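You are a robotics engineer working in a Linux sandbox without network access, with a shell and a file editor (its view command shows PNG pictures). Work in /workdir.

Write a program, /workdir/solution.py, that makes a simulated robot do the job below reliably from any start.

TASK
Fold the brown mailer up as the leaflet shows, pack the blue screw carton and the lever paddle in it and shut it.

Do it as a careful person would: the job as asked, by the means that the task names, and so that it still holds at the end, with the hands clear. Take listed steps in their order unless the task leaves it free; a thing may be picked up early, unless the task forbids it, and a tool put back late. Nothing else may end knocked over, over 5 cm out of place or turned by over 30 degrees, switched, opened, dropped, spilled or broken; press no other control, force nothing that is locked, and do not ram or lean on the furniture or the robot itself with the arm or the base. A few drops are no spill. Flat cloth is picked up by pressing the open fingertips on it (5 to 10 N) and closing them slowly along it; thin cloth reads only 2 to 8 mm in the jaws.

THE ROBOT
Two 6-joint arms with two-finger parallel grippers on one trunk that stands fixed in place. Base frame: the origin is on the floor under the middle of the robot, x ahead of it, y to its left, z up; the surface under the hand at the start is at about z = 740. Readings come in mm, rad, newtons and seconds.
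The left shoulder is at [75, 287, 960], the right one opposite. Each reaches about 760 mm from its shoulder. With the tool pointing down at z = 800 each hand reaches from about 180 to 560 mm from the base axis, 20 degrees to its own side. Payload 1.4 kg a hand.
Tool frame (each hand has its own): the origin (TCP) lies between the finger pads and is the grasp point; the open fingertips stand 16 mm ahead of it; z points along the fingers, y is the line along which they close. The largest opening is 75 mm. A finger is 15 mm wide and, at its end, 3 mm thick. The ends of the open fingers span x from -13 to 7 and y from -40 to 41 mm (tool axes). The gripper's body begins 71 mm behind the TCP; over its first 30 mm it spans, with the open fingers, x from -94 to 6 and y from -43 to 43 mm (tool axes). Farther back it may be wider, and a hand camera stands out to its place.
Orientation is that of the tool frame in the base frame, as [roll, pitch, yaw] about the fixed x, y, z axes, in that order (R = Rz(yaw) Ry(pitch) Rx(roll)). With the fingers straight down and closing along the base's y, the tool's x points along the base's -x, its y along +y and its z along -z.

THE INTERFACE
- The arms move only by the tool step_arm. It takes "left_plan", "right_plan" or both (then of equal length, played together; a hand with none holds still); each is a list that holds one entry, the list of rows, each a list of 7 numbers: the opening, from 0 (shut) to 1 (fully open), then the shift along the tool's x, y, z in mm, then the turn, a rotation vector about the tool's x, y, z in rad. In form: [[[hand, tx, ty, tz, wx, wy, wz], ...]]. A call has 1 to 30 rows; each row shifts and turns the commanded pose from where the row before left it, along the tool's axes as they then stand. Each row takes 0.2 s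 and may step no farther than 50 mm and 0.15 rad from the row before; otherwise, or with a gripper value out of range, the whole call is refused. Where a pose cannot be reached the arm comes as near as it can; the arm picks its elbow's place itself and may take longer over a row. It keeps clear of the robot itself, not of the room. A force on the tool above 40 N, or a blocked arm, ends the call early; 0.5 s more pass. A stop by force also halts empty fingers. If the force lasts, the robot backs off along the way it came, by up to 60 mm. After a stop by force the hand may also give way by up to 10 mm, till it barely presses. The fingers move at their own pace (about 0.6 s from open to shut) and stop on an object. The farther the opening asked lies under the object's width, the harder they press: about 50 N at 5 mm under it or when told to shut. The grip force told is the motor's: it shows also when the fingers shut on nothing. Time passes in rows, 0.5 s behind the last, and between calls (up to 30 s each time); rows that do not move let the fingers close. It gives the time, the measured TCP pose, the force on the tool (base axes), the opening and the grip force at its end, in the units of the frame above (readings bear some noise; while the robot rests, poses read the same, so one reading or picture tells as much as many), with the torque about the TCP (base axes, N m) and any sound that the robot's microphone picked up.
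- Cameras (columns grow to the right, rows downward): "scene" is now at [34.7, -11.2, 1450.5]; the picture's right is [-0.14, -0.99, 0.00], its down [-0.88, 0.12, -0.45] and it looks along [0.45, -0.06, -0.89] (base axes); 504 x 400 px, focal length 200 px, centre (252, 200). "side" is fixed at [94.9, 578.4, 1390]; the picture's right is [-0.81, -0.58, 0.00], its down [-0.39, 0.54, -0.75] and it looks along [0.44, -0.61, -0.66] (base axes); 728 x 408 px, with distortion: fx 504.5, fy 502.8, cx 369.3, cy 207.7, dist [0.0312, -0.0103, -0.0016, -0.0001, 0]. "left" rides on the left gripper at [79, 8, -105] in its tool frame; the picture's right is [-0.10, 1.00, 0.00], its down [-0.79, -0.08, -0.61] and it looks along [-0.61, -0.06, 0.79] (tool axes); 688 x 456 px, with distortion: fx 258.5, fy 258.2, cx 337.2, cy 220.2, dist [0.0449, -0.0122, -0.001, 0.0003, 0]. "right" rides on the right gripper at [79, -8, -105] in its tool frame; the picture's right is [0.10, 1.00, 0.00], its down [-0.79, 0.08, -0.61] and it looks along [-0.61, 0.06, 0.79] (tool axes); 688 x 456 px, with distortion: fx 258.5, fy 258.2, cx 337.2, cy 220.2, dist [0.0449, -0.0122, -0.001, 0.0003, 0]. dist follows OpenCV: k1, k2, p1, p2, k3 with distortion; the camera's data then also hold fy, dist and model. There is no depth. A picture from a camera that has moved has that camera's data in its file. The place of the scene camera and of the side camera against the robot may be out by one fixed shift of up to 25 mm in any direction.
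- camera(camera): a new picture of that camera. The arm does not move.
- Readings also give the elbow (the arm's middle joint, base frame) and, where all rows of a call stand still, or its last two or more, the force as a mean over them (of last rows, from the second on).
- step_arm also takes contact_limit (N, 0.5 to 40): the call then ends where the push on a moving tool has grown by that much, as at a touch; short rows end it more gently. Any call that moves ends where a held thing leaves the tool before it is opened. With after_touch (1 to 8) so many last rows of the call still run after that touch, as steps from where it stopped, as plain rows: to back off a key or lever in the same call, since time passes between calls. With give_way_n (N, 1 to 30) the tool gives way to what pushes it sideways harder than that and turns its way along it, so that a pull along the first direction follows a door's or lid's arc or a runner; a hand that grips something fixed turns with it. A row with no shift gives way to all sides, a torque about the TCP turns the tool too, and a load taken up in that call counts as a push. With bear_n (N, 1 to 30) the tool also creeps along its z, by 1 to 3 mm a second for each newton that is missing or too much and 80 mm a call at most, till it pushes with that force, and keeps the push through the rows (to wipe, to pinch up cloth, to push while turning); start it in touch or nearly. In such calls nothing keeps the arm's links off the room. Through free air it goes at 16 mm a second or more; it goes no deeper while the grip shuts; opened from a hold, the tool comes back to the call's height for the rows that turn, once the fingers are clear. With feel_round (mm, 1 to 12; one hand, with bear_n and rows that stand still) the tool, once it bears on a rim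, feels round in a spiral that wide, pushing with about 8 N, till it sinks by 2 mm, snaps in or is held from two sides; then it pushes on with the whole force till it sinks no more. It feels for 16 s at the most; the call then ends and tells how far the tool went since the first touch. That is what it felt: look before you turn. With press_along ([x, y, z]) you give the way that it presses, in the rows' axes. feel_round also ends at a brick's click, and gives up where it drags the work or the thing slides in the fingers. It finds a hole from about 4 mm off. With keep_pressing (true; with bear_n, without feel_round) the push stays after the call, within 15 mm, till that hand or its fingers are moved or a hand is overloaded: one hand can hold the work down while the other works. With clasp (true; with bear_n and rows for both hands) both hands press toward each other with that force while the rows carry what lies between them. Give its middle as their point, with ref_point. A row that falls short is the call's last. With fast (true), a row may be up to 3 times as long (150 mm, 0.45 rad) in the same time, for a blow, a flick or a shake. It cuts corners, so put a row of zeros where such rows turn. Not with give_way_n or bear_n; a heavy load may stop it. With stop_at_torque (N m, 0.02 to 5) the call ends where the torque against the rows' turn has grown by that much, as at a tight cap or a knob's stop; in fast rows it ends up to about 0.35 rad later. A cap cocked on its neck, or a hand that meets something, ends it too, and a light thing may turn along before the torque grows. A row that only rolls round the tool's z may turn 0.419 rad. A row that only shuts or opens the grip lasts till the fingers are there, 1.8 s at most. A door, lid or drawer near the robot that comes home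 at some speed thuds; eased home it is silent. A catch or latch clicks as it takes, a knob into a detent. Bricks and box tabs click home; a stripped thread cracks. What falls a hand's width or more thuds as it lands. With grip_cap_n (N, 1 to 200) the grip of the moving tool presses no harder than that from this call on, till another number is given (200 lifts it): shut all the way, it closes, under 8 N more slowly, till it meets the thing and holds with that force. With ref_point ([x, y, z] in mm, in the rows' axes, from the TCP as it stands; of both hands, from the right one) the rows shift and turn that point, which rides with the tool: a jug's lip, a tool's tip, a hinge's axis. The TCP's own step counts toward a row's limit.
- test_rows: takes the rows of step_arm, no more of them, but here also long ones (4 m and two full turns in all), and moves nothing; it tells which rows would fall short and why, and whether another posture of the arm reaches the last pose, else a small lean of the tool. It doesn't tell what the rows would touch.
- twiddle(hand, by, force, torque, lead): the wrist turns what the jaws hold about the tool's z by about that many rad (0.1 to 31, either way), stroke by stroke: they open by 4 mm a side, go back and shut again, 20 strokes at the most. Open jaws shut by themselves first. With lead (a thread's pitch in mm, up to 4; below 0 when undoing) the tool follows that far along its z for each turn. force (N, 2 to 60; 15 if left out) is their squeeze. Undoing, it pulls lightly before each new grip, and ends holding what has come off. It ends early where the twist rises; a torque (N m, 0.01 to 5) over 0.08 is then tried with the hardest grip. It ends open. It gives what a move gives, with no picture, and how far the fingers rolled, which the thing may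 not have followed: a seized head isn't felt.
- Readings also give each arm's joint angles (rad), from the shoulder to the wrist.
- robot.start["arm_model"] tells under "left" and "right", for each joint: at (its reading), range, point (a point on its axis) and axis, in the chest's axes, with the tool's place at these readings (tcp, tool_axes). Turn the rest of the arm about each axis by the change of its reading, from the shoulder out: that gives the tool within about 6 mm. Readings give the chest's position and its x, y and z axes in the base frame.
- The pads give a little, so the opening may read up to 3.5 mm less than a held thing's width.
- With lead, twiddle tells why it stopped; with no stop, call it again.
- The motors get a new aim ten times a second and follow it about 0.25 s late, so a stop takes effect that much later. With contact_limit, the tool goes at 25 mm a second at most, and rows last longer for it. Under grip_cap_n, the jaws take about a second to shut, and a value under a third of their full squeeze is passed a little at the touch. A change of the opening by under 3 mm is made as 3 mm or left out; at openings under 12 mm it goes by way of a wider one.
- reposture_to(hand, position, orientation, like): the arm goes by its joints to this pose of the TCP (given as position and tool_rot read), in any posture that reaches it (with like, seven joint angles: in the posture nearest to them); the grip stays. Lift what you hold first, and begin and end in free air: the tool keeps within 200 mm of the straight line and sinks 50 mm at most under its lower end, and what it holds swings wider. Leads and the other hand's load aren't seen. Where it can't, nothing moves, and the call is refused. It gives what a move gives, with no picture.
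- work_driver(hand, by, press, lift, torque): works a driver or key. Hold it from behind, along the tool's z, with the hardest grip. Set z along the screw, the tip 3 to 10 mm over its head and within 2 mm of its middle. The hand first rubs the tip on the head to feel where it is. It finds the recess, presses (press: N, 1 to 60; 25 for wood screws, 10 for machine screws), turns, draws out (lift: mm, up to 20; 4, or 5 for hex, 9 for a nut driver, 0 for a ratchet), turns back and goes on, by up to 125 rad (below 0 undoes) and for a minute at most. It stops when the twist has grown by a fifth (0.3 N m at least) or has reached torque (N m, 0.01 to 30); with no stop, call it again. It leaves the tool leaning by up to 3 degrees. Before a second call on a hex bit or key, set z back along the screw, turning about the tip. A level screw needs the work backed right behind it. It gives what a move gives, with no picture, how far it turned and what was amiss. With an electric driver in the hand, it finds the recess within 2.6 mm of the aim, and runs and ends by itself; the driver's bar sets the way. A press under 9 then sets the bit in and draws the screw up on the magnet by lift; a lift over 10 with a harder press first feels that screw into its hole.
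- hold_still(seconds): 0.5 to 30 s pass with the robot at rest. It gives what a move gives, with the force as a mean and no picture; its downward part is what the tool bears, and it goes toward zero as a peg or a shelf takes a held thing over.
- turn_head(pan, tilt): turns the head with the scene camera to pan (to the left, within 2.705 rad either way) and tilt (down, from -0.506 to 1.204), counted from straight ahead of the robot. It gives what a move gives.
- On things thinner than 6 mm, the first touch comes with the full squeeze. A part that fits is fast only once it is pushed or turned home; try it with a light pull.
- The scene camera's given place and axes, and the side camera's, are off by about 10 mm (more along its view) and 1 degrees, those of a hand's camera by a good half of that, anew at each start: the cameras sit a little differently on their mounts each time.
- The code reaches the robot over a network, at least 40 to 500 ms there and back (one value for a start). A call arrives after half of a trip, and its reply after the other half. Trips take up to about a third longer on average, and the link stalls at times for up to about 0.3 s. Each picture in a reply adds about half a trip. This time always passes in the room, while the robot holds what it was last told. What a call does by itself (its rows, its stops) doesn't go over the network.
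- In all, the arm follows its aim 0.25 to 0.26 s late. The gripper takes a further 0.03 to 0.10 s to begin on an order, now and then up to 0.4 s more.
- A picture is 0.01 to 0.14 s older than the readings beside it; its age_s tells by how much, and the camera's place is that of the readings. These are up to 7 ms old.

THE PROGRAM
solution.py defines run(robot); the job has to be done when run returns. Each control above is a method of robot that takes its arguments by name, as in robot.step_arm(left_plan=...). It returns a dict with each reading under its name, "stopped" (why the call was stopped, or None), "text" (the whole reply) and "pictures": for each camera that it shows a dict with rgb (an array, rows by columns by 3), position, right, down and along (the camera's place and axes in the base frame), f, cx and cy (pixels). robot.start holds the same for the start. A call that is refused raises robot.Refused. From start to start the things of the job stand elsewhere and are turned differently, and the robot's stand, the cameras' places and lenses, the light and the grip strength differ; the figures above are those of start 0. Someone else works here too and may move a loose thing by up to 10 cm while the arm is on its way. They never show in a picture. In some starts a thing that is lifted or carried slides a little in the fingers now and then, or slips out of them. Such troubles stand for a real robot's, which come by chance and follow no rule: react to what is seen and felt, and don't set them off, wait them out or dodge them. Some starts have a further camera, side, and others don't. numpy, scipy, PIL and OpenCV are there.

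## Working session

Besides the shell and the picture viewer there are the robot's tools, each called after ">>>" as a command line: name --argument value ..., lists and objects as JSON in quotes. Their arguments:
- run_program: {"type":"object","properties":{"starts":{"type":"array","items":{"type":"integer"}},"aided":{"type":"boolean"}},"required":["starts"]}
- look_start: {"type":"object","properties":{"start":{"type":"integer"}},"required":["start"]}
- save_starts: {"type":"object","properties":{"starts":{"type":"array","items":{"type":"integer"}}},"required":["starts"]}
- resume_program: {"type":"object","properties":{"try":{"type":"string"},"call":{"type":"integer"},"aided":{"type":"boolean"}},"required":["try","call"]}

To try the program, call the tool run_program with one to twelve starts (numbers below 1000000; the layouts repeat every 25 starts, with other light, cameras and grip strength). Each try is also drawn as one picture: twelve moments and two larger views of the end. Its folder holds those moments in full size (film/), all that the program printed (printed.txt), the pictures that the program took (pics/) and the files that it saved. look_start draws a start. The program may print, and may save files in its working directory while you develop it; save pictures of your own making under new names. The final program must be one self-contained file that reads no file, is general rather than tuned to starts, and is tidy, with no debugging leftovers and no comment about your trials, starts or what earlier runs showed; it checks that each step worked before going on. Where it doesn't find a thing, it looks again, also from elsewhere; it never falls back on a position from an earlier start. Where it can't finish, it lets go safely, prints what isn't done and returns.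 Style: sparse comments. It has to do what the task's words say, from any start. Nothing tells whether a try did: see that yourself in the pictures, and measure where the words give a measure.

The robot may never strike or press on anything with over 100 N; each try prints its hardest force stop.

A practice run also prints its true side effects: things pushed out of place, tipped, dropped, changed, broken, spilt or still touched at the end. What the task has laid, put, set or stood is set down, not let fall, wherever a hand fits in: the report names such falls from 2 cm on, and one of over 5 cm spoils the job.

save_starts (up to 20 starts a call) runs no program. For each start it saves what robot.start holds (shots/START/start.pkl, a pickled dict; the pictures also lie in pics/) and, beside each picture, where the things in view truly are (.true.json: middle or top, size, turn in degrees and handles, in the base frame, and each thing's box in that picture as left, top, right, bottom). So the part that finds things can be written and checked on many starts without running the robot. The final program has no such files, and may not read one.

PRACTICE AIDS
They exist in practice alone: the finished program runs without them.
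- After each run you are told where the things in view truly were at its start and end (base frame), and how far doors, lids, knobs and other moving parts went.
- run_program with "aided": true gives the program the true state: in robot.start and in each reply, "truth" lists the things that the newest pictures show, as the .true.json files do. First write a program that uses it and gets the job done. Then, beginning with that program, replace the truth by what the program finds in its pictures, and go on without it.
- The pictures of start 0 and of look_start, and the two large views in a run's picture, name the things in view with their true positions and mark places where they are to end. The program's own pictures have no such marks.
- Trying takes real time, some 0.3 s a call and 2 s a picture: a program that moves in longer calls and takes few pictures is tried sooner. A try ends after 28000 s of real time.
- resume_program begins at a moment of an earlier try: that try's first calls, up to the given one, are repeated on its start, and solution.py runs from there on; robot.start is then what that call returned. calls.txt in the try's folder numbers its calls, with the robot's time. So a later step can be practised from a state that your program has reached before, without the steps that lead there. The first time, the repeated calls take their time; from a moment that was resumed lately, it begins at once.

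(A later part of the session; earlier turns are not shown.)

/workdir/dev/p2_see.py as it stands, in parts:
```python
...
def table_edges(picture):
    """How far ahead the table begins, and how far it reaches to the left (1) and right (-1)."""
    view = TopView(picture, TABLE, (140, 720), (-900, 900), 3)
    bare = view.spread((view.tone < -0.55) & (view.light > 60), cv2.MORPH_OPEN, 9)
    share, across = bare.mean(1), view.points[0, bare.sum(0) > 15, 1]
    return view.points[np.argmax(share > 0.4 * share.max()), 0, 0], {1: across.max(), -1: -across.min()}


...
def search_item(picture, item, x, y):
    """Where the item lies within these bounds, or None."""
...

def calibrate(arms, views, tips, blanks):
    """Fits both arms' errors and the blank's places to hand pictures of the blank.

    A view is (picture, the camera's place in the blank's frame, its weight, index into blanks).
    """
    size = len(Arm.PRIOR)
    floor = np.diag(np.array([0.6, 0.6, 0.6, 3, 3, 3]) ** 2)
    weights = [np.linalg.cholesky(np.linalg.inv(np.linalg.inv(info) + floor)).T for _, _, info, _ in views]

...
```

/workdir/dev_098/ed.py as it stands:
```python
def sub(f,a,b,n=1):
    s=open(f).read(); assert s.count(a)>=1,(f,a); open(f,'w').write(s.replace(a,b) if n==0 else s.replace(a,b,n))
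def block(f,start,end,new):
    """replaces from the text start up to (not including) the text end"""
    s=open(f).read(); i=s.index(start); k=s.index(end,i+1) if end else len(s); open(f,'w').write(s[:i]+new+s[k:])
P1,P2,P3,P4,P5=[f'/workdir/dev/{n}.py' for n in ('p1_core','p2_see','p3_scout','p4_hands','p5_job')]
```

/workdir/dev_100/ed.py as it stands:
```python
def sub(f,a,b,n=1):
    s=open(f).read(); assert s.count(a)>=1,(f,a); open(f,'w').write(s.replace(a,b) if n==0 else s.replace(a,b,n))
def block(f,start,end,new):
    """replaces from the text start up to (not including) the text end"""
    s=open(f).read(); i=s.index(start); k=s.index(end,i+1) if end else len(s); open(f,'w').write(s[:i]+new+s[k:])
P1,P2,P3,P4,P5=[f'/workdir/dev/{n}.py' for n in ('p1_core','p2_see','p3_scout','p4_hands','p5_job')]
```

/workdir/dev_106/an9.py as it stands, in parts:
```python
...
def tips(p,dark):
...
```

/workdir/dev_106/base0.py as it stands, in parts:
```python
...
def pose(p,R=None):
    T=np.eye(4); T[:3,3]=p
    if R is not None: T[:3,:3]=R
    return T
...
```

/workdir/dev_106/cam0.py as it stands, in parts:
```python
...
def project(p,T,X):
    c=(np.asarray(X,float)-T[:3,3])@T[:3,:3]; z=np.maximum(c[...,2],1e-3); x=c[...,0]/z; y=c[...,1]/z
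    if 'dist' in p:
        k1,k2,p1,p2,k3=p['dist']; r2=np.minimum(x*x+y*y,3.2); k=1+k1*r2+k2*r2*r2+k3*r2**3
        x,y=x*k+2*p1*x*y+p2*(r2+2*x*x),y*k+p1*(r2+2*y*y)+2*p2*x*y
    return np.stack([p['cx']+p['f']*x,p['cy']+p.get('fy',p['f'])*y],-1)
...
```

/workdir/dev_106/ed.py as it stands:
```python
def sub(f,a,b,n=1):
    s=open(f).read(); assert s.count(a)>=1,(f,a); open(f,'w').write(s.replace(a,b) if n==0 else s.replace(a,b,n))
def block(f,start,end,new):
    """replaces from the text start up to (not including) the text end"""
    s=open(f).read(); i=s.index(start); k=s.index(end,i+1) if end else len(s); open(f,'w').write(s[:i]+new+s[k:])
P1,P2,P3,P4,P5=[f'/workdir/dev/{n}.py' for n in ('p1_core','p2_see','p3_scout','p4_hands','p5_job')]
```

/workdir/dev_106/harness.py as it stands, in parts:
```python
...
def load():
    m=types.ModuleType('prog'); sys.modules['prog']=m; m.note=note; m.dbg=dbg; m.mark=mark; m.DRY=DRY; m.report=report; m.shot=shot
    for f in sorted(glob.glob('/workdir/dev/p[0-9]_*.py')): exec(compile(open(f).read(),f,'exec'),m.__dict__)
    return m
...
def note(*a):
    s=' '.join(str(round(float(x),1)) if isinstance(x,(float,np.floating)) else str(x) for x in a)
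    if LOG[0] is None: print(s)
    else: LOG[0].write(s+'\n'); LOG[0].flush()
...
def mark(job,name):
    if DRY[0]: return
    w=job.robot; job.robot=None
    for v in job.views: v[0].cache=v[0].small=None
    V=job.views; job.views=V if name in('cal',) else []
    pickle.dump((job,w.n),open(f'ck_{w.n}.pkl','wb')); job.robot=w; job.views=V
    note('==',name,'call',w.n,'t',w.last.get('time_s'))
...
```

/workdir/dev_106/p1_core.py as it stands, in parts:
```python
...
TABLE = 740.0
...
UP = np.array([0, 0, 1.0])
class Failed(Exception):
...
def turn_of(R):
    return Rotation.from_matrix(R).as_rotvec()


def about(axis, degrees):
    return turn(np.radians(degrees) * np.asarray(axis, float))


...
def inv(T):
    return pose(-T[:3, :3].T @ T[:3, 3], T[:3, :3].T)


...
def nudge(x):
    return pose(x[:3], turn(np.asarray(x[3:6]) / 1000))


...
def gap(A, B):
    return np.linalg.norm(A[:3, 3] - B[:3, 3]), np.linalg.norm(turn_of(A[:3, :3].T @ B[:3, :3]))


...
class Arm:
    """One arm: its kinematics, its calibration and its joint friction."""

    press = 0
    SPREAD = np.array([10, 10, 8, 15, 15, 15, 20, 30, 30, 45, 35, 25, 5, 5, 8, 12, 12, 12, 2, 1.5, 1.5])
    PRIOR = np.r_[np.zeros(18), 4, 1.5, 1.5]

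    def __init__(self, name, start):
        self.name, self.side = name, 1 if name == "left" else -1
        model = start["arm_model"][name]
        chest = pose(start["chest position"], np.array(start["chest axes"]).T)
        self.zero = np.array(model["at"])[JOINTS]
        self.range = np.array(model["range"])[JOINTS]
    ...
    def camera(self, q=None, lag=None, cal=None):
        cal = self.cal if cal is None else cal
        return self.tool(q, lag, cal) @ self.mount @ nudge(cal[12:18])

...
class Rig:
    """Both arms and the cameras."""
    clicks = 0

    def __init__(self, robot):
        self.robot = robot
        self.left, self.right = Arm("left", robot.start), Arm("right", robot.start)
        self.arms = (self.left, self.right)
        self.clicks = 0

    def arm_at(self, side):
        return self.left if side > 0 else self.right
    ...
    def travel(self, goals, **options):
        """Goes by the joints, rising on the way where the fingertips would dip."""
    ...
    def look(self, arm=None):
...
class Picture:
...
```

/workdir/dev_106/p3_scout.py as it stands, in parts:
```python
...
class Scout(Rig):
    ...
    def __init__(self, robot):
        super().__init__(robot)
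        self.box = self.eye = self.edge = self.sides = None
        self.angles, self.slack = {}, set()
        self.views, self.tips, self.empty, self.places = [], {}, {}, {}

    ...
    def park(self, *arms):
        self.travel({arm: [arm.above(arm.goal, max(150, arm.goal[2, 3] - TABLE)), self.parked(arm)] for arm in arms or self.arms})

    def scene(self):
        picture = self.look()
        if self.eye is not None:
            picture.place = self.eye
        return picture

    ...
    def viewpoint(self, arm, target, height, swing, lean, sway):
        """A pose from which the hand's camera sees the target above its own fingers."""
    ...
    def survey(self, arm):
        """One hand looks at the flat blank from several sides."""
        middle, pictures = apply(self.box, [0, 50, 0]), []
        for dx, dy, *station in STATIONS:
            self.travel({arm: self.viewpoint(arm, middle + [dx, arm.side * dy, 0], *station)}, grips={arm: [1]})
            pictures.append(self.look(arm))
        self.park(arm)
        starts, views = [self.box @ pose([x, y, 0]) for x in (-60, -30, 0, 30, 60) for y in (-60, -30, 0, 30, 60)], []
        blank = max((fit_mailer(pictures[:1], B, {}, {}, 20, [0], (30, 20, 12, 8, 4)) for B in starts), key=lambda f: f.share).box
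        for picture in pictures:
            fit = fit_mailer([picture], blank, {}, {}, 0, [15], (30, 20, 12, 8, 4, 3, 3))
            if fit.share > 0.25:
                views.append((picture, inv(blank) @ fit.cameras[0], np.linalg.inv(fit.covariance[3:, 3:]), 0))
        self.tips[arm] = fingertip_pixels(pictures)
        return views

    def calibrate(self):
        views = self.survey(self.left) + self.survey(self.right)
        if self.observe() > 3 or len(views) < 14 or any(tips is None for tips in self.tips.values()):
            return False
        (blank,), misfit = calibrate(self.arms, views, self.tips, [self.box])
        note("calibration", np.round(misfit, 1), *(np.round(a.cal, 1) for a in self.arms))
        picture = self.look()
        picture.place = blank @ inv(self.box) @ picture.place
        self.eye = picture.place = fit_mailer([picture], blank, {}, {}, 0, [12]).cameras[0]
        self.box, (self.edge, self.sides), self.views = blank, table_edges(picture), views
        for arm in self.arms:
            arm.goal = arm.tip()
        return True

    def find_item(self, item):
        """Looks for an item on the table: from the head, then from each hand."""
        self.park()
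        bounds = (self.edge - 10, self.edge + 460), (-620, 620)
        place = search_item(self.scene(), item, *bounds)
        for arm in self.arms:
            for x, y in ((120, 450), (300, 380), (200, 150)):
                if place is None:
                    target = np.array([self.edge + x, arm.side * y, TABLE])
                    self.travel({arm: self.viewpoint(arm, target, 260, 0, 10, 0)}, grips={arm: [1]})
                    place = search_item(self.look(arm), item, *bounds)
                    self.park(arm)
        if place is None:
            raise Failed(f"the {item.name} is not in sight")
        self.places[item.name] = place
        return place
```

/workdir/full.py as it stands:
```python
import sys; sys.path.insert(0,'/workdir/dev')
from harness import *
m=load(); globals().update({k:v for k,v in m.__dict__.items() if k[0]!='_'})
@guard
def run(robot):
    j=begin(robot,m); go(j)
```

```bash
cd /workdir/dev; python - <<'E'
from ed import *
block(P3,"    def find_item(self, item):",None,'''    def find_item(self, item):
        """Looks for an item on the table: from the head, unless that has misled it there before, then from each hand."""
        self.park()
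        bounds = (self.edge - 10, self.edge + 500), (-self.sides[-1], self.sides[1])
        place = search_item(self.scene(), item, *bounds)
        if place is not None and any(gap(place, phantom)[0] < 25 for phantom in self.phantoms):
            place = None
        for arm in sorted(self.arms, key=lambda arm: -arm.side * self.places.get(item.name, self.box)[1, 3]):
            for x, y in ((150, 500), (320, 380), (200, 150)):
                if place is None:
                    target = np.array([self.edge + x, arm.side * y, TABLE])
                    self.travel({arm: self.viewpoint(arm, target, 260, 0, 10, 0)}, grips={arm: [1]})
                    place = search_item(self.look(arm), item, *bounds)
                    self.park(arm)
        if place is None:
            raise Failed(f"the {item.name} is not in sight")
        self.places[item.name] = place
        return place
''')
sub(P3,"self.views, self.tips, self.empty, self.places = [], {}, {}, {}","self.tips, self.empty, self.places, self.phantoms = {}, {}, {}, []")
sub(P3,"(blank,), misfit = calibrate(self.arms, views, self.tips, [self.box])\n        note(\"calibration\", np.round(misfit, 1), *","blank = calibrate(self.arms, views, self.tips, self.box)\n        note(\"calibration\", *")
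sub(P3,"self.box, (self.edge, self.sides), self.views = blank, table_edges(picture), views","self.box, (self.edge, self.sides) = blank, table_edges(picture)")
sub(P3,"np.linalg.inv(fit.covariance[3:, 3:]), 0))","fit.covariance[3:, 3:]))")
block(P2,"def calibrate(arms, views, tips, blanks):",None,'''def calibrate(arms, views, tips, blank):
    """Fits both arms' errors to hand pictures of the blank, and gives the blank's place.

    A view is a picture, the camera's place in the blank's frame, and the covariance of that place.
    """
    size = len(Arm.PRIOR)
    floor = np.diag(np.array([0.6, 0.6, 0.6, 3, 3, 3]) ** 2)
    weights = [np.linalg.cholesky(np.linalg.inv(covariance + floor)).T for _, _, covariance in views]

    def split(x):
        cals = {arm: x[i * size:(i + 1) * size] for i, arm in enumerate(arms)}
        return cals, blank @ pose([x[-3], x[-2], 0], about(UP, x[-1] / 3))

    def errors(x):
        cals, origin = split(x)
        out = []
        for (picture, place, _), weight in zip(views, weights):
            D = inv(origin @ place) @ picture.arm.camera(picture.q, picture.lag, cals[picture.arm])
            out.append(weight @ np.r_[D[:3, 3], 1000 * turn_of(D[:3, :3])])
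        for arm, cal in cals.items():
            picture = next(view[0] for view in views if view[0].arm is arm)
            seen = picture.project([[5, -39.3, 14.8], [5, 39.3, 14.8]], arm.mount @ nudge(cal[12:18]))
            out += [(seen - tips[arm]).ravel() / 0.5, (cal - Arm.PRIOR) / Arm.SPREAD]
        return np.concatenate(out)

    fit = least_squares(errors, np.r_[arms[0].cal, arms[1].cal, np.zeros(3)], loss="soft_l1", f_scale=2.0, max_nfev=15)
    cals, origin = split(fit.x)
    for arm in arms:
        arm.cal = cals[arm]
    return origin
''')
sub(P5,'''            if place is None:
                raise Failed(f"the {item.name} is no longer where it was")''','''            if place is None:
                self.phantoms.append(before)
                raise Failed(f"the {item.name} is no longer where it was")''')
sub(P1,'''    """Both arms and the cameras."""
    clicks = 0
''','''    """Both arms and the cameras."""
''')
sub(P1,'''    press = 0
    SPREAD''','''    SPREAD''')
sub('harness.py','''    for v in job.views: v[0].cache=v[0].small=None
    V=job.views; job.views=V if name in('cal',) else []
    pickle.dump((job,w.n),open(f'ck_{w.n}.pkl','wb')); job.robot=w; job.views=V''','''    pickle.dump((job,w.n),open(f'ck_{w.n}.pkl','wb')); job.robot=w''')
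E
cd ..; cat > /tmp/t4.py <<'E'
import sys,json,glob,pickle; sys.path.insert(0,'dev')
from harness import *
from PIL import Image
m=load(); cv2=m.cv2
def pic(f):
    d=json.load(open(f[:-4]+'.json')); d['rgb']=np.array(Image.open(f).convert('RGB')); return m.Picture(d)
for n in (412,414,429,431,444,457,470):
    p=pic(f'runs/106_start60/pics/{n}_scene.png')
    print(n); m.search_item(p,m.PADDLE,(283,753),(-620,620)); m.search_item(p,m.PADDLE,(283,793),(-753,471))
E
python /tmp/t4.py
```

```text
412
search lever paddle 81 [ 460. -554.] -152.0
search lever paddle 83 [ 457. -555.] -156.0
414
search lever paddle 80 [ 460. -554.] -152.0
search lever paddle 83 [ 457. -555.] -156.0
429
search lever paddle 62 [520. 511.] -84.0
search lever paddle 72 [ 457. -654.] -148.0
431
search lever paddle 60 [520. 511.] -84.0
search lever paddle 72 [ 457. -654.] -148.0
444
search lever paddle 60 [520. 511.] -84.0
search lever paddle 54 [ 382. -735.] -52.0
457
search lever paddle 61 [520. 511.] 88.0
search lever paddle 57 [ 412. -642.] -52.0
470
search lever paddle 61 [520. 511.] -84.0
search lever paddle 63 [ 418. -648.] -52.0
```

```bash
cd /workdir; python dry.py -q 10 3 2>&1 | tail; cp full.py solution.py
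```

```text
layout 10 edge 293.0 [544.0, -71.0] -134.0
   shove right [-144.   86.    0.] [ 597.9 -242.6  740. ] [545.6 -78.3 740. ] [ 0.3  0.  -0.9] -> [465.2  68.9] -120.5
   front lift left -1 0 25 (32, 42, 40, 38)
layout 3 edge 293.0 [449.0, -89.0] 11.0
   shove right [144.  86.   0.] [ 563.6 -227.7  740. ] [544.7 -54.8 740. ] [ 0.5  0.1 -0.9] -> [409.3  44.3] 23.0
   front lift left 1 8 25 (32, 42, 40, 38)
```

>>> run_program --starts '[55,57,59,61,63,64,65,66,67,68,69,60]' --aided true

```text
start 55: the program ran to its end; ended at 882 s after 482 calls; force stops 1, the hardest at 40 N; side effects: none; picture: runs/107_start55/film.png
truly, at the start (base frame, mm): brown mailer middle [333.0, 52.0, 741.0], turned -64.0 degrees; blue screw carton middle [319.0, 394.0, 750.0], turned 158.0 degrees; brown mailer inside top [336.0, 54.0, 743.0], turned -64.0 degrees; lever paddle middle [400.0, -252.0, 748.0], turned 44.0 degrees; brown mailer right front ear middle [305.0, -90.0, 741.0], turned to -0.0 degrees (shut 90.0, open 0.0); brown mailer front wall middle [253.0, 13.0, 741.0], turned to 0.0 degrees (shut 90.0, open 0.0); brown mailer right outer wall middle [388.0, -61.0, 741.0], turned to -0.0 degrees (shut 90.0, open 0.0); brown mailer right wall top middle [404.0, -93.0, 741.0], turned to 0.0 degrees (shut 90.0, open 0.0); brown mailer right inner wall middle [419.0, -125.0, 741.0], turned to 0.0 degrees (shut 90.0, open 0.0); brown mailer left front ear middle [203.0, 116.0, 741.0], turned to -0.0 degrees (shut 90.0, open 0.0); brown mailer right back ear middle [462.0, -13.0, 741.0], turned to 0.0 degrees (shut 90.0, open 0.0); brown mailer back wall middle [413.0, 91.0, 741.0], turned to -0.0 degrees (shut 90.0, open 0.0); brown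 mailer left outer wall middle [277.0, 165.0, 741.0], turned to -0.0 degrees (shut 90.0, open 0.0); brown mailer left wall top middle [261.0, 197.0, 741.0], turned to 0.0 degrees (shut 90.0, open 0.0); brown mailer left back ear middle [361.0, 194.0, 741.0], turned to 0.0 degrees (shut 90.0, open 0.0); brown mailer right lid wing middle [538.0, 35.0, 741.0], turned to 0.0 degrees (shut 90.0, open 0.0)
truly, at the end (base frame, mm): brown mailer middle [487.0, -2.0, 741.0], turned -87.0 degrees; blue screw carton middle [482.0, 29.0, 753.0], turned -179.0 degrees; brown mailer inside top [491.0, -2.0, 743.0], turned -87.0 degrees; lever paddle middle [486.0, -41.0, 751.0], turned 1.0 degrees; brown mailer right front ear middle [460.0, -94.0, 773.0], turned to 89.5 degrees (shut 90.0, open 0.0); brown mailer right wall top middle [492.0, -92.0, 807.0], turned to 88.6 degrees (shut 90.0, open 0.0)
truly, parts that move: brown mailer right front ear turns from 90 (shut) to 0 (open) degrees: -0 at the start, -62.3 to 153.7 on the way, 89.5 at the end; brown mailer front wall turns from 90 (shut) to 0 (open) degrees: 0 at the start, 0 to 158.3 on the way, 89.3 at the end; brown mailer right outer wall turns from 90 (shut) to 0 (open) degrees: -0 at the start, -0.1 to 90.4 on the way, 89.6 at the end; brown mailer right wall top turns from 90 (shut) to 0 (open) degrees: 0 at the start, 0 to 90 on the way, 88.6 at the end; brown mailer right inner wall turns from 90 (shut) to 0 (open) degrees: 0 at the start, 0 to 107.5 on the way, 90.8 at the end; brown mailer left front ear turns from 90 (shut) to 0 (open) degrees: -0 at the start, -69 to 154.6 on the way, 89.5 at the end; brown mailer right back ear turns from 90 (shut) to 0 (open) degrees: 0 at the start, -31.6 to 166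 on the way, 89.5 at the end; brown mailer back wall turns from 90 (shut) to 0 (open) degrees: -0 at the start, -0 to 148 on the way, 90.9 at the end

start 57: the program ran to its end; ended at 869 s after 486 calls; force stops 1, the hardest at 40 N; side effects: none; picture: runs/107_start57/film.png
truly, at the start (base frame, mm): brown mailer middle [423.0, -167.0, 741.0], turned -25.0 degrees; blue screw carton middle [339.0, 257.0, 750.0], turned 139.0 degrees; brown mailer inside top [425.0, -163.0, 743.0], turned -25.0 degrees; lever paddle middle [400.0, -535.0, 748.0], turned 35.0 degrees; brown mailer left back ear middle [355.0, -39.0, 741.0], turned to 0.0 degrees (shut 90.0, open 0.0); brown mailer left inner wall middle [244.0, -84.0, 741.0], turned to -0.0 degrees (shut 90.0, open 0.0); brown mailer left lid wing middle [401.0, 38.0, 741.0], turned to 0.0 degrees (shut 90.0, open 0.0); brown mailer left wall top middle [276.0, -99.0, 741.0], turned to -0.0 degrees (shut 90.0, open 0.0); brown mailer left outer wall middle [309.0, -114.0, 741.0], turned to -0.0 degrees (shut 90.0, open 0.0); brown mailer front wall middle [386.0, -247.0, 741.0], turned to 0.0 degrees (shut 90.0, open 0.0); brown mailer left front ear middle [282.0, -198.0, 741.0], turned to -0.0 degrees (shut 90.0, open 0.0); brown mailer back wall middle [461.0, -86.0, 741.0], turned to -0.0 degrees (shut 90.0, open 0.0); brown mailer lid middle [497.0, -7.0, 741.0], turned to -0.0 degrees (shut 90.0, open 0.0); brown mailer right front ear middle [491.0, -295.0, 741.0], turned to -0.0 degrees (shut 90.0, open 0.0); brown mailer tuck flap middle [532.0, 69.0, 741.0], turned to -0.0 degrees (shut 90.0, open 0.0); brown mailer right outer wall middle [538.0, -220.0, 741.0], turned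 to -0.0 degrees (shut 90.0, open 0.0)
truly, at the end (base frame, mm): brown mailer middle [490.0, -17.0, 741.0], turned -86.0 degrees; blue screw carton middle [494.0, 13.0, 753.0], turned -175.0 degrees; brown mailer inside top [494.0, -17.0, 743.0], turned -86.0 degrees; lever paddle middle [500.0, -53.0, 751.0], turned 1.0 degrees; brown mailer right front ear middle [465.0, -109.0, 773.0], turned to 89.5 degrees (shut 90.0, open 0.0); brown mailer right wall top middle [497.0, -107.0, 807.0], turned to 82.0 degrees (shut 90.0, open 0.0); brown mailer right outer wall middle [497.0, -110.0, 774.0], turned to 89.6 degrees (shut 90.0, open 0.0)
truly, parts that move: brown mailer left back ear turns from 90 (shut) to 0 (open) degrees: 0 at the start, -28.3 to 168.3 on the way, 89.5 at the end; brown mailer left inner wall turns from 90 (shut) to 0 (open) degrees: -0 at the start, -0 to 116 on the way, 90.8 at the end; brown mailer left lid wing turns from 90 (shut) to 0 (open) degrees: 0 at the start, -0.2 to 172 on the way, 103.2 at the end; brown mailer left wall top turns from 90 (shut) to 0 (open) degrees: -0 at the start, -0.3 to 89 on the way, 88.5 at the end; brown mailer left outer wall turns from 90 (shut) to 0 (open) degrees: -0 at the start, -0.4 to 90.7 on the way, 89.6 at the end; brown mailer front wall turns from 90 (shut) to 0 (open) degrees: 0 at the start, 0 to 159 on the way, 89.3 at the end; brown mailer left front ear turns from 90 (shut) to 0 (open) degrees: -0 at the start, -71.1 to 153.5 on the way, 89.5 at the end; brown mailer back wall turns from 90 (shut) to 0 (open) degrees: -0 at the start, -0 to 147.3 on the way, 90.9 at the end

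start 59: the program ran to its end; ended at 186 s after 116 calls; force stops 0; side effects: none; picture: runs/107_start59/film.png
truly, at the start (base frame, mm): brown mailer middle [405.0, -69.0, 741.0], turned 178.0 degrees; blue screw carton middle [424.0, 200.0, 750.0], turned -14.0 degrees; brown mailer inside top [405.0, -73.0, 743.0], turned 178.0 degrees; lever paddle middle [269.0, -423.0, 748.0], turned -164.0 degrees; brown mailer lid middle [399.0, -245.0, 741.0], turned to -0.0 degrees (shut 90.0, open 0.0); brown mailer right lid wing middle [293.0, -242.0, 741.0], turned to 0.0 degrees (shut 90.0, open 0.0); brown mailer tuck flap middle [396.0, -329.0, 741.0], turned to -0.0 degrees (shut 90.0, open 0.0); brown mailer back wall middle [402.0, -158.0, 741.0], turned to -0.0 degrees (shut 90.0, open 0.0); brown mailer right back ear middle [287.0, -153.0, 741.0], turned to 0.0 degrees (shut 90.0, open 0.0); brown mailer left lid wing middle [505.0, -249.0, 741.0], turned to 0.0 degrees (shut 90.0, open 0.0); brown mailer left back ear middle [517.0, -160.0, 741.0], turned to 0.0 degrees (shut 90.0, open 0.0); brown mailer right outer wall middle [279.0, -65.0, 741.0], turned to -0.0 degrees (shut 90.0, open 0.0); brown mailer right wall top middle [243.0, -63.0, 741.0], turned to -0.0 degrees (shut 90.0, open 0.0); brown mailer right inner wall middle [208.0, -62.0, 741.0], turned to -0.0 degrees (shut 90.0, open 0.0); brown mailer left outer wall middle [531.0, -73.0, 741.0], turned to -0.0 degrees (shut 90.0, open 0.0); brown mailer left wall top middle [567.0, -74.0, 741.0], turned to 0.0 degrees (shut 90.0, open 0.0)
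truly, at the end (base frame, mm): brown mailer middle [405.0, -69.0, 741.0], turned 178.0 degrees; blue screw carton middle [394.0, 459.0, 750.0], turned -2.0 degrees; brown mailer inside top [405.0, -73.0, 743.0], turned 178.0 degrees; lever paddle middle [269.0, -423.0, 748.0], turned -164.0 degrees; brown mailer tuck flap middle [396.0, -329.0, 741.0], turned to -0.0 degrees (shut 90.0, open 0.0); brown mailer right lid wing middle [293.0, -242.0, 741.0], turned to 0.0 degrees (shut 90.0, open 0.0); brown mailer lid middle [399.0, -245.0, 741.0], turned to -0.0 degrees (shut 90.0, open 0.0); brown mailer right back ear middle [287.0, -153.0, 741.0], turned to 0.0 degrees (shut 90.0, open 0.0); brown mailer left lid wing middle [505.0, -249.0, 741.0], turned to 0.0 degrees (shut 90.0, open 0.0); brown mailer back wall middle [402.0, -158.0, 741.0], turned to -0.0 degrees (shut 90.0, open 0.0); brown mailer left back ear middle [517.0, -160.0, 741.0], turned to 0.0 degrees (shut 90.0, open 0.0)
truly, parts that move: brown mailer lid turns from 90 (shut) to 0 (open) degrees: -0 at the start, -0 to -0 on the way, -0 at the end; brown mailer right lid wing turns from 90 (shut) to 0 (open) degrees: 0 at the start, 0 to 0 on the way, 0 at the end; brown mailer tuck flap turns from 90 (shut) to 0 (open) degrees: -0 at the start, -0 to -0 on the way, -0 at the end; brown mailer back wall turns from 90 (shut) to 0 (open) degrees: -0 at the start, -0 to -0 on the way, -0 at the end; brown mailer right back ear turns from 90 (shut) to 0 (open) degrees: 0 at the start, 0 to 0 on the way, 0 at the end; brown mailer left lid wing turns from 90 (shut) to 0 (open) degrees: 0 at the start, 0 to 0 on the way, 0 at the end; brown mailer left back ear turns from 90 (shut) to 0 (open)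 degrees: 0 at the start, 0 to 0 on the way, 0 at the end; brown mailer right outer wall turns from 90 (shut) to 0 (open) degrees: -0 at the start, -0 to -0 on the way, -0 at the end

start 61: the program ran to its end; ended at 461 s after 206 calls; force stops 0; side effects: none; picture: runs/107_start61/film.png
truly, at the start (base frame, mm): brown mailer middle [441.0, 52.0, 741.0], turned -54.0 degrees; blue screw carton middle [494.0, 451.0, 750.0], turned -24.0 degrees; brown mailer inside top [445.0, 55.0, 743.0], turned -54.0 degrees; lever paddle middle [436.0, -191.0, 748.0], turned -34.0 degrees; brown mailer front wall middle [370.0, 0.0, 741.0], turned to 0.0 degrees (shut 90.0, open 0.0); brown mailer left wall top middle [346.0, 183.0, 741.0], turned to -0.0 degrees (shut 90.0, open 0.0); brown mailer left inner wall middle [325.0, 211.0, 741.0], turned to -0.0 degrees (shut 90.0, open 0.0); brown mailer right front ear middle [439.0, -92.0, 741.0], turned to -0.0 degrees (shut 90.0, open 0.0); brown mailer left outer wall middle [367.0, 154.0, 741.0], turned to -0.0 degrees (shut 90.0, open 0.0); brown mailer left back ear middle [444.0, 197.0, 741.0], turned to 0.0 degrees (shut 90.0, open 0.0); brown mailer left front ear middle [303.0, 93.0, 741.0], turned to -0.0 degrees (shut 90.0, open 0.0); brown mailer right outer wall middle [516.0, -49.0, 741.0], turned to -0.0 degrees (shut 90.0, open 0.0); brown mailer left lid wing middle [521.0, 242.0, 741.0], turned to 0.0 degrees (shut 90.0, open 0.0); brown mailer right wall top middle [537.0, -78.0, 741.0], turned to 0.0 degrees (shut 90.0, open 0.0); brown mailer back wall middle [513.0, 105.0, 741.0], turned to -0.0 degrees (shut 90.0, open 0.0); brown mailer right inner wall middle [558.0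, -106.0, 741.0], turned to 0.0 degrees (shut 90.0, open 0.0)
truly, at the end (base frame, mm): brown mailer middle [386.0, -82.0, 741.0], turned -3.0 degrees; blue screw carton middle [494.0, 451.0, 750.0], turned -24.0 degrees; brown mailer inside top [386.0, -78.0, 743.0], turned -3.0 degrees; lever paddle middle [408.0, -453.0, 748.0], turned 1.0 degrees; brown mailer left front ear middle [267.0, -155.0, 764.0], turned to -0.1 degrees (shut 90.0, open 0.0); brown mailer front wall middle [382.0, -161.0, 764.0], turned to 45.5 degrees (shut 90.0, open 0.0); brown mailer right front ear middle [497.0, -166.0, 764.0], turned to -0.1 degrees (shut 90.0, open 0.0); brown mailer left outer wall middle [260.0, -76.0, 741.0], turned to -1.1 degrees (shut 90.0, open 0.0); brown mailer left wall top middle [224.0, -75.0, 740.0], turned to -0.1 degrees (shut 90.0, open 0.0); brown mailer left inner wall middle [189.0, -73.0, 739.0], turned to -0.0 degrees (shut 90.0, open 0.0)
truly, parts that move: brown mailer front wall turns from 90 (shut) to 0 (open) degrees: 0 at the start, 0 to 89.9 on the way, 45.5 at the end; brown mailer left wall top turns from 90 (shut) to 0 (open) degrees: -0 at the start, -0.1 to -0 on the way, -0.1 at the end; brown mailer left inner wall turns from 90 (shut) to 0 (open) degrees: -0 at the start, -0 to -0 on the way, -0 at the end; brown mailer right front ear turns from 90 (shut) to 0 (open) degrees: -0 at the start, -0.1 to -0 on the way, -0.1 at the end; brown mailer left outer wall turns from 90 (shut) to 0 (open) degrees: -0 at the start, -1.1 to 0.1 on the way, -1.1 at the end; brown mailer left back ear turns from 90 (shut) to 0 (open) degrees: 0 at the start, 0 to 0 on the way, 0 at the end; brown mailer left front ear turns from 90 (shut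) to 0 (open) degrees: -0 at the start, -0.1 to -0 on the way, -0.1 at the end; brown mailer right outer wall turns from 90 (shut) to 0 (open) degrees: -0 at the start, -0 to 0.1 on the way, 0 at the end

start 63: the program ran to its end; ended at 842 s after 492 calls; force stops 1, the hardest at 40 N; side effects: none; picture: runs/107_start63/film.png
truly, at the start (base frame, mm): brown mailer middle [447.0, -45.0, 741.0], turned -145.0 degrees; blue screw carton middle [396.0, 209.0, 750.0], turned 31.0 degrees; brown mailer inside top [449.0, -48.0, 743.0], turned -145.0 degrees; lever paddle middle [280.0, -260.0, 748.0], turned -26.0 degrees; brown mailer right wall top middle [314.0, -139.0, 741.0], turned to 0.0 degrees (shut 90.0, open 0.0); brown mailer right inner wall middle [286.0, -159.0, 741.0], turned to 0.0 degrees (shut 90.0, open 0.0); brown mailer right outer wall middle [344.0, -118.0, 741.0], turned to -0.0 degrees (shut 90.0, open 0.0); brown mailer right front ear middle [302.0, -40.0, 741.0], turned to -0.0 degrees (shut 90.0, open 0.0); brown mailer front wall middle [395.0, 27.0, 741.0], turned to 0.0 degrees (shut 90.0, open 0.0); brown mailer right back ear middle [403.0, -183.0, 741.0], turned to 0.0 degrees (shut 90.0, open 0.0); brown mailer left front ear middle [490.0, 93.0, 741.0], turned to -0.0 degrees (shut 90.0, open 0.0); brown mailer back wall middle [498.0, -118.0, 741.0], turned to -0.0 degrees (shut 90.0, open 0.0); brown mailer right lid wing middle [462.0, -251.0, 741.0], turned to 0.0 degrees (shut 90.0, open 0.0); brown mailer left outer wall middle [549.0, 28.0, 741.0], turned to -0.0 degrees (shut 90.0, open 0.0); brown mailer lid middle [548.0, -189.0, 741.0], turned to 0.0 degrees (shut 90.0, open 0.0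); brown mailer left wall top middle [579.0, 48.0, 741.0], turned to 0.0 degrees (shut 90.0, open 0.0)
truly, at the end (base frame, mm): brown mailer middle [480.0, -17.0, 741.0], turned -85.0 degrees; blue screw carton middle [479.0, 13.0, 753.0], turned 4.0 degrees; brown mailer inside top [484.0, -17.0, 743.0], turned -85.0 degrees; lever paddle middle [486.0, -55.0, 751.0], turned 1.0 degrees; brown mailer right front ear middle [457.0, -110.0, 773.0], turned to 89.5 degrees (shut 90.0, open 0.0); brown mailer right wall top middle [488.0, -107.0, 807.0], turned to 85.1 degrees (shut 90.0, open 0.0)
truly, parts that move: brown mailer right wall top turns from 90 (shut) to 0 (open) degrees: 0 at the start, -0.3 to 86.5 on the way, 85.1 at the end; brown mailer right inner wall turns from 90 (shut) to 0 (open) degrees: 0 at the start, 0 to 109.5 on the way, 94.2 at the end; brown mailer right outer wall turns from 90 (shut) to 0 (open) degrees: -0 at the start, -0.1 to 90.4 on the way, 89.6 at the end; brown mailer right front ear turns from 90 (shut) to 0 (open) degrees: -0 at the start, -68.3 to 155 on the way, 89.5 at the end; brown mailer front wall turns from 90 (shut) to 0 (open) degrees: 0 at the start, 0 to 158.1 on the way, 89.3 at the end; brown mailer right back ear turns from 90 (shut) to 0 (open) degrees: 0 at the start, -30.5 to 165.3 on the way, 89.5 at the end; brown mailer left front ear turns from 90 (shut) to 0 (open) degrees: -0 at the start, -61 to 153.1 on the way, 89.5 at the end; brown mailer back wall turns from 90 (shut) to 0 (open) degrees: -0 at the start, -0 to 147.8 on the way, 90.9 at the end

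start 64: the program ran to its end; ended at 935 s after 488 calls; force stops 1, the hardest at 40 N; side effects: none; picture: runs/107_start64/film.png
truly, at the start (base frame, mm): brown mailer middle [422.0, 19.0, 741.0], turned -109.0 degrees; blue screw carton middle [329.0, 334.0, 750.0], turned 147.0 degrees; brown mailer inside top [425.0, 18.0, 743.0], turned -109.0 degrees; lever paddle middle [480.0, -321.0, 748.0], turned 10.0 degrees; brown mailer left front ear middle [377.0, 157.0, 741.0], turned to -0.0 degrees (shut 90.0, open 0.0); brown mailer right front ear middle [301.0, -60.0, 741.0], turned to -0.0 degrees (shut 90.0, open 0.0); brown mailer left outer wall middle [464.0, 138.0, 741.0], turned to -0.0 degrees (shut 90.0, open 0.0); brown mailer right wall top middle [368.0, -134.0, 741.0], turned to 0.0 degrees (shut 90.0, open 0.0); brown mailer right outer wall middle [380.0, -100.0, 741.0], turned to -0.0 degrees (shut 90.0, open 0.0); brown mailer right inner wall middle [356.0, -167.0, 741.0], turned to 0.0 degrees (shut 90.0, open 0.0); brown mailer left wall top middle [476.0, 172.0, 741.0], turned to 0.0 degrees (shut 90.0, open 0.0); brown mailer front wall middle [338.0, 49.0, 741.0], turned to 0.0 degrees (shut 90.0, open 0.0); brown mailer left inner wall middle [487.0, 205.0, 741.0], turned to 0.0 degrees (shut 90.0, open 0.0); brown mailer right back ear middle [466.0, -119.0, 741.0], turned to 0.0 degrees (shut 90.0, open 0.0); brown mailer left back ear middle [543.0, 98.0, 741.0], turned to 0.0 degrees (shut 90.0, open 0.0); brown mailer back wall middle [506.0, -11.0, 741.0], turned to -0.0 degrees (shut 90.0, open 0.0)
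truly, at the end (base frame, mm): brown mailer middle [475.0, -14.0, 741.0], turned -86.0 degrees; blue screw carton middle [472.0, 21.0, 753.0], turned -177.0 degrees; brown mailer inside top [479.0, -13.0, 743.0], turned -86.0 degrees; lever paddle middle [479.0, -50.0, 751.0], turned 3.0 degrees; brown mailer right wall top middle [482.0, -104.0, 807.0], turned to 88.5 degrees (shut 90.0, open 0.0); brown mailer right outer wall middle [482.0, -107.0, 774.0], turned to 89.6 degrees (shut 90.0, open 0.0)
truly, parts that move: brown mailer left front ear turns from 90 (shut) to 0 (open) degrees: -0 at the start, -60.9 to 154.9 on the way, 89.5 at the end; brown mailer right front ear turns from 90 (shut) to 0 (open) degrees: -0 at the start, -67.9 to 156 on the way, 89.5 at the end; brown mailer left outer wall turns from 90 (shut) to 0 (open) degrees: -0 at the start, -0.9 to 90.6 on the way, 89.6 at the end; brown mailer right wall top turns from 90 (shut) to 0 (open) degrees: 0 at the start, 0 to 89.9 on the way, 88.5 at the end; brown mailer right outer wall turns from 90 (shut) to 0 (open) degrees: -0 at the start, -0.1 to 90.4 on the way, 89.6 at the end; brown mailer right inner wall turns from 90 (shut) to 0 (open) degrees: 0 at the start, 0 to 114.8 on the way, 90.8 at the end; brown mailer left wall top turns from 90 (shut) to 0 (open) degrees: 0 at the start, -2.1 to 98.9 on the way, 89.5 at the end; brown mailer front wall turns from 90 (shut) to 0 (open) degrees: 0 at the start, 0 to 158 on the way, 89.3 at the end

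start 65: the program ran to its end; ended at 902 s after 471 calls; force stops 1, the hardest at 40 N; side effects: none; picture: runs/107_start65/film.png
truly, at the start (base frame, mm): brown mailer middle [395.0, 48.0, 741.0], turned -55.0 degrees; blue screw carton middle [311.0, 351.0, 750.0], turned -17.0 degrees; brown mailer inside top [398.0, 51.0, 743.0], turned -55.0 degrees; lever paddle middle [519.0, -404.0, 748.0], turned 100.0 degrees; brown mailer left outer wall middle [323.0, 152.0, 741.0], turned to -0.0 degrees (shut 90.0, open 0.0); brown mailer left wall top middle [303.0, 182.0, 741.0], turned to 0.0 degrees (shut 90.0, open 0.0); brown mailer left inner wall middle [283.0, 211.0, 741.0], turned to 0.0 degrees (shut 90.0, open 0.0); brown mailer left front ear middle [257.0, 93.0, 741.0], turned to -0.0 degrees (shut 90.0, open 0.0); brown mailer left back ear middle [402.0, 193.0, 741.0], turned to 0.0 degrees (shut 90.0, open 0.0); brown mailer front wall middle [321.0, -2.0, 741.0], turned to 0.0 degrees (shut 90.0, open 0.0); brown mailer back wall middle [468.0, 99.0, 741.0], turned to -0.0 degrees (shut 90.0, open 0.0); brown mailer left lid wing middle [480.0, 236.0, 741.0], turned to 0.0 degrees (shut 90.0, open 0.0); brown mailer lid middle [540.0, 148.0, 741.0], turned to -0.0 degrees (shut 90.0, open 0.0); brown mailer right front ear middle [388.0, -96.0, 741.0], turned to -0.0 degrees (shut 90.0, open 0.0); brown mailer right outer wall middle [466.0, -56.0, 741.0], turned to -0.0 degrees (shut 90.0, open 0.0); brown mailer right back ear middle [532.0, 3.0, 741.0], turned to 0.0 degrees (shut 90.0, open 0.0)
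truly, at the end (base frame, mm): brown mailer middle [491.0, -1.0, 741.0], turned -83.0 degrees; blue screw carton middle [488.0, 33.0, 753.0], turned 3.0 degrees; lever paddle middle [495.0, -41.0, 751.0], turned -175.0 degrees
truly, parts that move: brown mailer left outer wall turns from 90 (shut) to 0 (open) degrees: -0 at the start, -0.2 to 90.6 on the way, 89.6 at the end; brown mailer left wall top turns from 90 (shut) to 0 (open) degrees: 0 at the start, -0.4 to 89.6 on the way, 89.2 at the end; brown mailer left inner wall turns from 90 (shut) to 0 (open) degrees: 0 at the start, 0 to 110.7 on the way, 90.1 at the end; brown mailer left front ear turns from 90 (shut) to 0 (open) degrees: -0 at the start, -67.8 to 152.1 on the way, 89.5 at the end; brown mailer left back ear turns from 90 (shut) to 0 (open) degrees: 0 at the start, -34.8 to 170.2 on the way, 89.5 at the end; brown mailer front wall turns from 90 (shut) to 0 (open) degrees: 0 at the start, 0 to 157.9 on the way, 89.3 at the end; brown mailer back wall turns from 90 (shut) to 0 (open) degrees: -0 at the start, -0 to 148.7 on the way, 90.9 at the end; brown mailer left lid wing turns from 90 (shut) to 0 (open) degrees: 0 at the start, -0.6 to 172 on the way, 103.2 at the end

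start 66: the program ran to its end; ended at 925 s after 495 calls; force stops 1, the hardest at 40 N; side effects: none; picture: runs/107_start66/film.png
truly, at the start (base frame, mm): brown mailer middle [402.0, -59.0, 741.0], turned -64.0 degrees; blue screw carton middle [438.0, 294.0, 750.0], turned 100.0 degrees; brown mailer inside top [406.0, -57.0, 743.0], turned -64.0 degrees; lever paddle middle [338.0, -377.0, 748.0], turned 148.0 degrees; brown mailer front wall middle [323.0, -98.0, 741.0], turned to 0.0 degrees (shut 90.0, open 0.0); brown mailer right front ear middle [375.0, -201.0, 741.0], turned to -0.0 degrees (shut 90.0, open 0.0); brown mailer left front ear middle [273.0, 5.0, 741.0], turned to -0.0 degrees (shut 90.0, open 0.0); brown mailer right outer wall middle [458.0, -172.0, 741.0], turned to -0.0 degrees (shut 90.0, open 0.0); brown mailer right wall top middle [474.0, -204.0, 741.0], turned to 0.0 degrees (shut 90.0, open 0.0); brown mailer left outer wall middle [346.0, 54.0, 741.0], turned to -0.0 degrees (shut 90.0, open 0.0); brown mailer right inner wall middle [490.0, -235.0, 741.0], turned to 0.0 degrees (shut 90.0, open 0.0); brown mailer back wall middle [482.0, -19.0, 741.0], turned to -0.0 degrees (shut 90.0, open 0.0); brown mailer left wall top middle [330.0, 86.0, 741.0], turned to 0.0 degrees (shut 90.0, open 0.0); brown mailer right back ear middle [532.0, -123.0, 741.0], turned to 0.0 degrees (shut 90.0, open 0.0); brown mailer left back ear middle [430.0, 83.0, 741.0], turned to 0.0 degrees (shut 90.0, open 0.0); brown mailer left inner wall middle [314.0, 118.0, 741.0], turned to 0.0 degrees (shut 90.0, open 0.0)
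truly, at the end (base frame, mm): brown mailer middle [474.0, -16.0, 741.0], turned -88.0 degrees; blue screw carton middle [473.0, 17.0, 753.0], turned -177.0 degrees; brown mailer inside top [478.0, -16.0, 743.0], turned -88.0 degrees; lever paddle middle [478.0, -57.0, 751.0], turned -176.0 degrees; brown mailer right front ear middle [446.0, -108.0, 773.0], turned to 89.5 degrees (shut 90.0, open 0.0); brown mailer right wall top middle [478.0, -107.0, 807.0], turned to 90.0 degrees (shut 90.0, open 0.0); brown mailer right outer wall middle [478.0, -110.0, 774.0], turned to 89.6 degrees (shut 90.0, open 0.0)
truly, parts that move: brown mailer front wall turns from 90 (shut) to 0 (open) degrees: 0 at the start, 0 to 157.4 on the way, 89.3 at the end; brown mailer right front ear turns from 90 (shut) to 0 (open) degrees: -0 at the start, -59.4 to 157.8 on the way, 89.5 at the end; brown mailer left front ear turns from 90 (shut) to 0 (open) degrees: -0 at the start, -66.3 to 147.3 on the way, 89.5 at the end; brown mailer right outer wall turns from 90 (shut) to 0 (open) degrees: -0 at the start, -0.1 to 90.4 on the way, 89.6 at the end; brown mailer right wall top turns from 90 (shut) to 0 (open) degrees: 0 at the start, -0.3 to 91.4 on the way, 90 at the end; brown mailer left outer wall turns from 90 (shut) to 0 (open) degrees: -0 at the start, -0.4 to 90.5 on the way, 89.6 at the end; brown mailer right inner wall turns from 90 (shut) to 0 (open) degrees: 0 at the start, 0 to 109.8 on the way, 89.3 at the end; brown mailer back wall turns from 90 (shut) to 0 (open) degrees: -0 at the start, -0 to 148.6 on the way, 90.9 at the end

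start 67: the program ran to its end; ended at 902 s after 506 calls; force stops 0; side effects: none; picture: runs/107_start67/film.png
truly, at the start (base frame, mm): brown mailer middle [357.0, -41.0, 741.0], turned -51.0 degrees; blue screw carton middle [348.0, 232.0, 750.0], turned 166.0 degrees; brown mailer inside top [360.0, -39.0, 743.0], turned -51.0 degrees; lever paddle middle [270.0, -320.0, 748.0], turned 40.0 degrees; brown mailer left outer wall middle [277.0, 57.0, 741.0], turned to -0.0 degrees (shut 90.0, open 0.0); brown mailer left wall top middle [254.0, 85.0, 741.0], turned to 0.0 degrees (shut 90.0, open 0.0); brown mailer right front ear middle [361.0, -186.0, 741.0], turned to -0.0 degrees (shut 90.0, open 0.0); brown mailer left inner wall middle [232.0, 112.0, 741.0], turned to 0.0 degrees (shut 90.0, open 0.0); brown mailer left front ear middle [216.0, -7.0, 741.0], turned to -0.0 degrees (shut 90.0, open 0.0); brown mailer left back ear middle [352.0, 103.0, 741.0], turned to 0.0 degrees (shut 90.0, open 0.0); brown mailer front wall middle [288.0, -97.0, 741.0], turned to 0.0 degrees (shut 90.0, open 0.0); brown mailer right outer wall middle [436.0, -139.0, 741.0], turned to -0.0 degrees (shut 90.0, open 0.0); brown mailer right wall top middle [459.0, -167.0, 741.0], turned to 0.0 degrees (shut 90.0, open 0.0); brown mailer right inner wall middle [481.0, -194.0, 741.0], turned to 0.0 degrees (shut 90.0, open 0.0); brown mailer back wall middle [426.0, 15.0, 741.0], turned to -0.0 degrees (shut 90.0, open 0.0); brown mailer left lid wing middle [427.0, 153.0, 741.0], turned to 0.0 degrees (shut 90.0, open 0.0)
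truly, at the end (base frame, mm): brown mailer middle [479.0, -5.0, 741.0], turned -84.0 degrees; blue screw carton middle [481.0, 29.0, 753.0], turned -175.0 degrees; brown mailer inside top [483.0, -5.0, 743.0], turned -84.0 degrees; lever paddle middle [492.0, -36.0, 751.0], turned 6.0 degrees; brown mailer left wall top middle [469.0, 84.0, 807.0], turned to 89.2 degrees (shut 90.0, open 0.0); brown mailer right front ear middle [457.0, -98.0, 773.0], turned to 89.5 degrees (shut 90.0, open 0.0)
truly, parts that move: brown mailer left outer wall turns from 90 (shut) to 0 (open) degrees: -0 at the start, -0.3 to 90.6 on the way, 89.6 at the end; brown mailer left wall top turns from 90 (shut) to 0 (open) degrees: 0 at the start, -0.1 to 98.8 on the way, 89.2 at the end; brown mailer right front ear turns from 90 (shut) to 0 (open) degrees: -0 at the start, -58.7 to 154.9 on the way, 89.5 at the end; brown mailer left inner wall turns from 90 (shut) to 0 (open) degrees: 0 at the start, -0.2 to 109.1 on the way, 90.2 at the end; brown mailer left front ear turns from 90 (shut) to 0 (open) degrees: -0 at the start, -65.5 to 152.7 on the way, 89.5 at the end; brown mailer left back ear turns from 90 (shut) to 0 (open) degrees: 0 at the start, -31.5 to 172 on the way, 89.5 at the end; brown mailer front wall turns from 90 (shut) to 0 (open) degrees: 0 at the start, 0 to 157.2 on the way, 89.3 at the end; brown mailer right outer wall turns from 90 (shut) to 0 (open) degrees: -0 at the start, -0.1 to 90.4 on the way, 89.6 at the end

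start 68: the program ran to its end; ended at 1171 s after 559 calls; force stops 0; side effects: none; picture: runs/107_start68/film.png
truly, at the start (base frame, mm): brown mailer middle [464.0, 69.0, 741.0], turned -78.0 degrees; blue screw carton middle [563.0, 434.0, 750.0], turned 68.0 degrees; brown mailer inside top [468.0, 70.0, 743.0], turned -78.0 degrees; lever paddle middle [475.0, -303.0, 748.0], turned -13.0 degrees; brown mailer left front ear middle [355.0, 164.0, 741.0], turned to -0.0 degrees (shut 90.0, open 0.0); brown mailer left wall top middle [431.0, 228.0, 741.0], turned to 0.0 degrees (shut 90.0, open 0.0); brown mailer left outer wall middle [439.0, 193.0, 741.0], turned to -0.0 degrees (shut 90.0, open 0.0); brown mailer right front ear middle [401.0, -61.0, 741.0], turned to -0.0 degrees (shut 90.0, open 0.0); brown mailer left inner wall middle [424.0, 262.0, 741.0], turned to 0.0 degrees (shut 90.0, open 0.0); brown mailer front wall middle [377.0, 51.0, 741.0], turned to 0.0 degrees (shut 90.0, open 0.0); brown mailer right wall top middle [497.0, -89.0, 741.0], turned to 0.0 degrees (shut 90.0, open 0.0); brown mailer right outer wall middle [489.0, -54.0, 741.0], turned to -0.0 degrees (shut 90.0, open 0.0); brown mailer left back ear middle [527.0, 199.0, 741.0], turned to 0.0 degrees (shut 90.0, open 0.0); brown mailer right inner wall middle [504.0, -124.0, 741.0], turned to 0.0 degrees (shut 90.0, open 0.0); brown mailer back wall middle [551.0, 87.0, 741.0], turned to -0.0 degrees (shut 90.0, open 0.0); brown mailer right back ear middle [573.0, -26.0, 741.0], turned to 0.0 degrees (shut 90.0, open 0.0)
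truly, at the end (base frame, mm): brown mailer middle [475.0, -21.0, 741.0], turned -86.0 degrees; blue screw carton middle [472.0, 14.0, 753.0], turned 3.0 degrees; brown mailer inside top [479.0, -21.0, 743.0], turned -86.0 degrees; lever paddle middle [479.0, -58.0, 751.0], turned 2.0 degrees; brown mailer right front ear middle [450.0, -113.0, 773.0], turned to 89.5 degrees (shut 90.0, open 0.0); brown mailer right wall top middle [481.0, -111.0, 806.0], turned to 91.3 degrees (shut 90.0, open 0.0); brown mailer right outer wall middle [482.0, -114.0, 774.0], turned to 89.6 degrees (shut 90.0, open 0.0)
truly, parts that move: brown mailer left front ear turns from 90 (shut) to 0 (open) degrees: -0 at the start, -67.7 to 153.4 on the way, 89.5 at the end; brown mailer left wall top turns from 90 (shut) to 0 (open) degrees: 0 at the start, -0.2 to 84.4 on the way, 84.3 at the end; brown mailer left outer wall turns from 90 (shut) to 0 (open) degrees: -0 at the start, -0.3 to 90.7 on the way, 89.6 at the end; brown mailer right front ear turns from 90 (shut) to 0 (open) degrees: -0 at the start, -61.4 to 159.1 on the way, 89.5 at the end; brown mailer left inner wall turns from 90 (shut) to 0 (open) degrees: 0 at the start, -0.1 to 115.7 on the way, 95.1 at the end; brown mailer front wall turns from 90 (shut) to 0 (open) degrees: 0 at the start, 0 to 157.9 on the way, 89.3 at the end; brown mailer right wall top turns from 90 (shut) to 0 (open) degrees: 0 at the start, -0.7 to 93.8 on the way, 91.3 at the end; brown mailer right outer wall turns from 90 (shut) to 0 (open) degrees: -0 at the start, -0.1 to 90.4 on the way, 89.6 at the end

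start 69: the program ran to its end; ended at 231 s after 143 calls; force stops 0; side effects: none; picture: runs/107_start69/film.png
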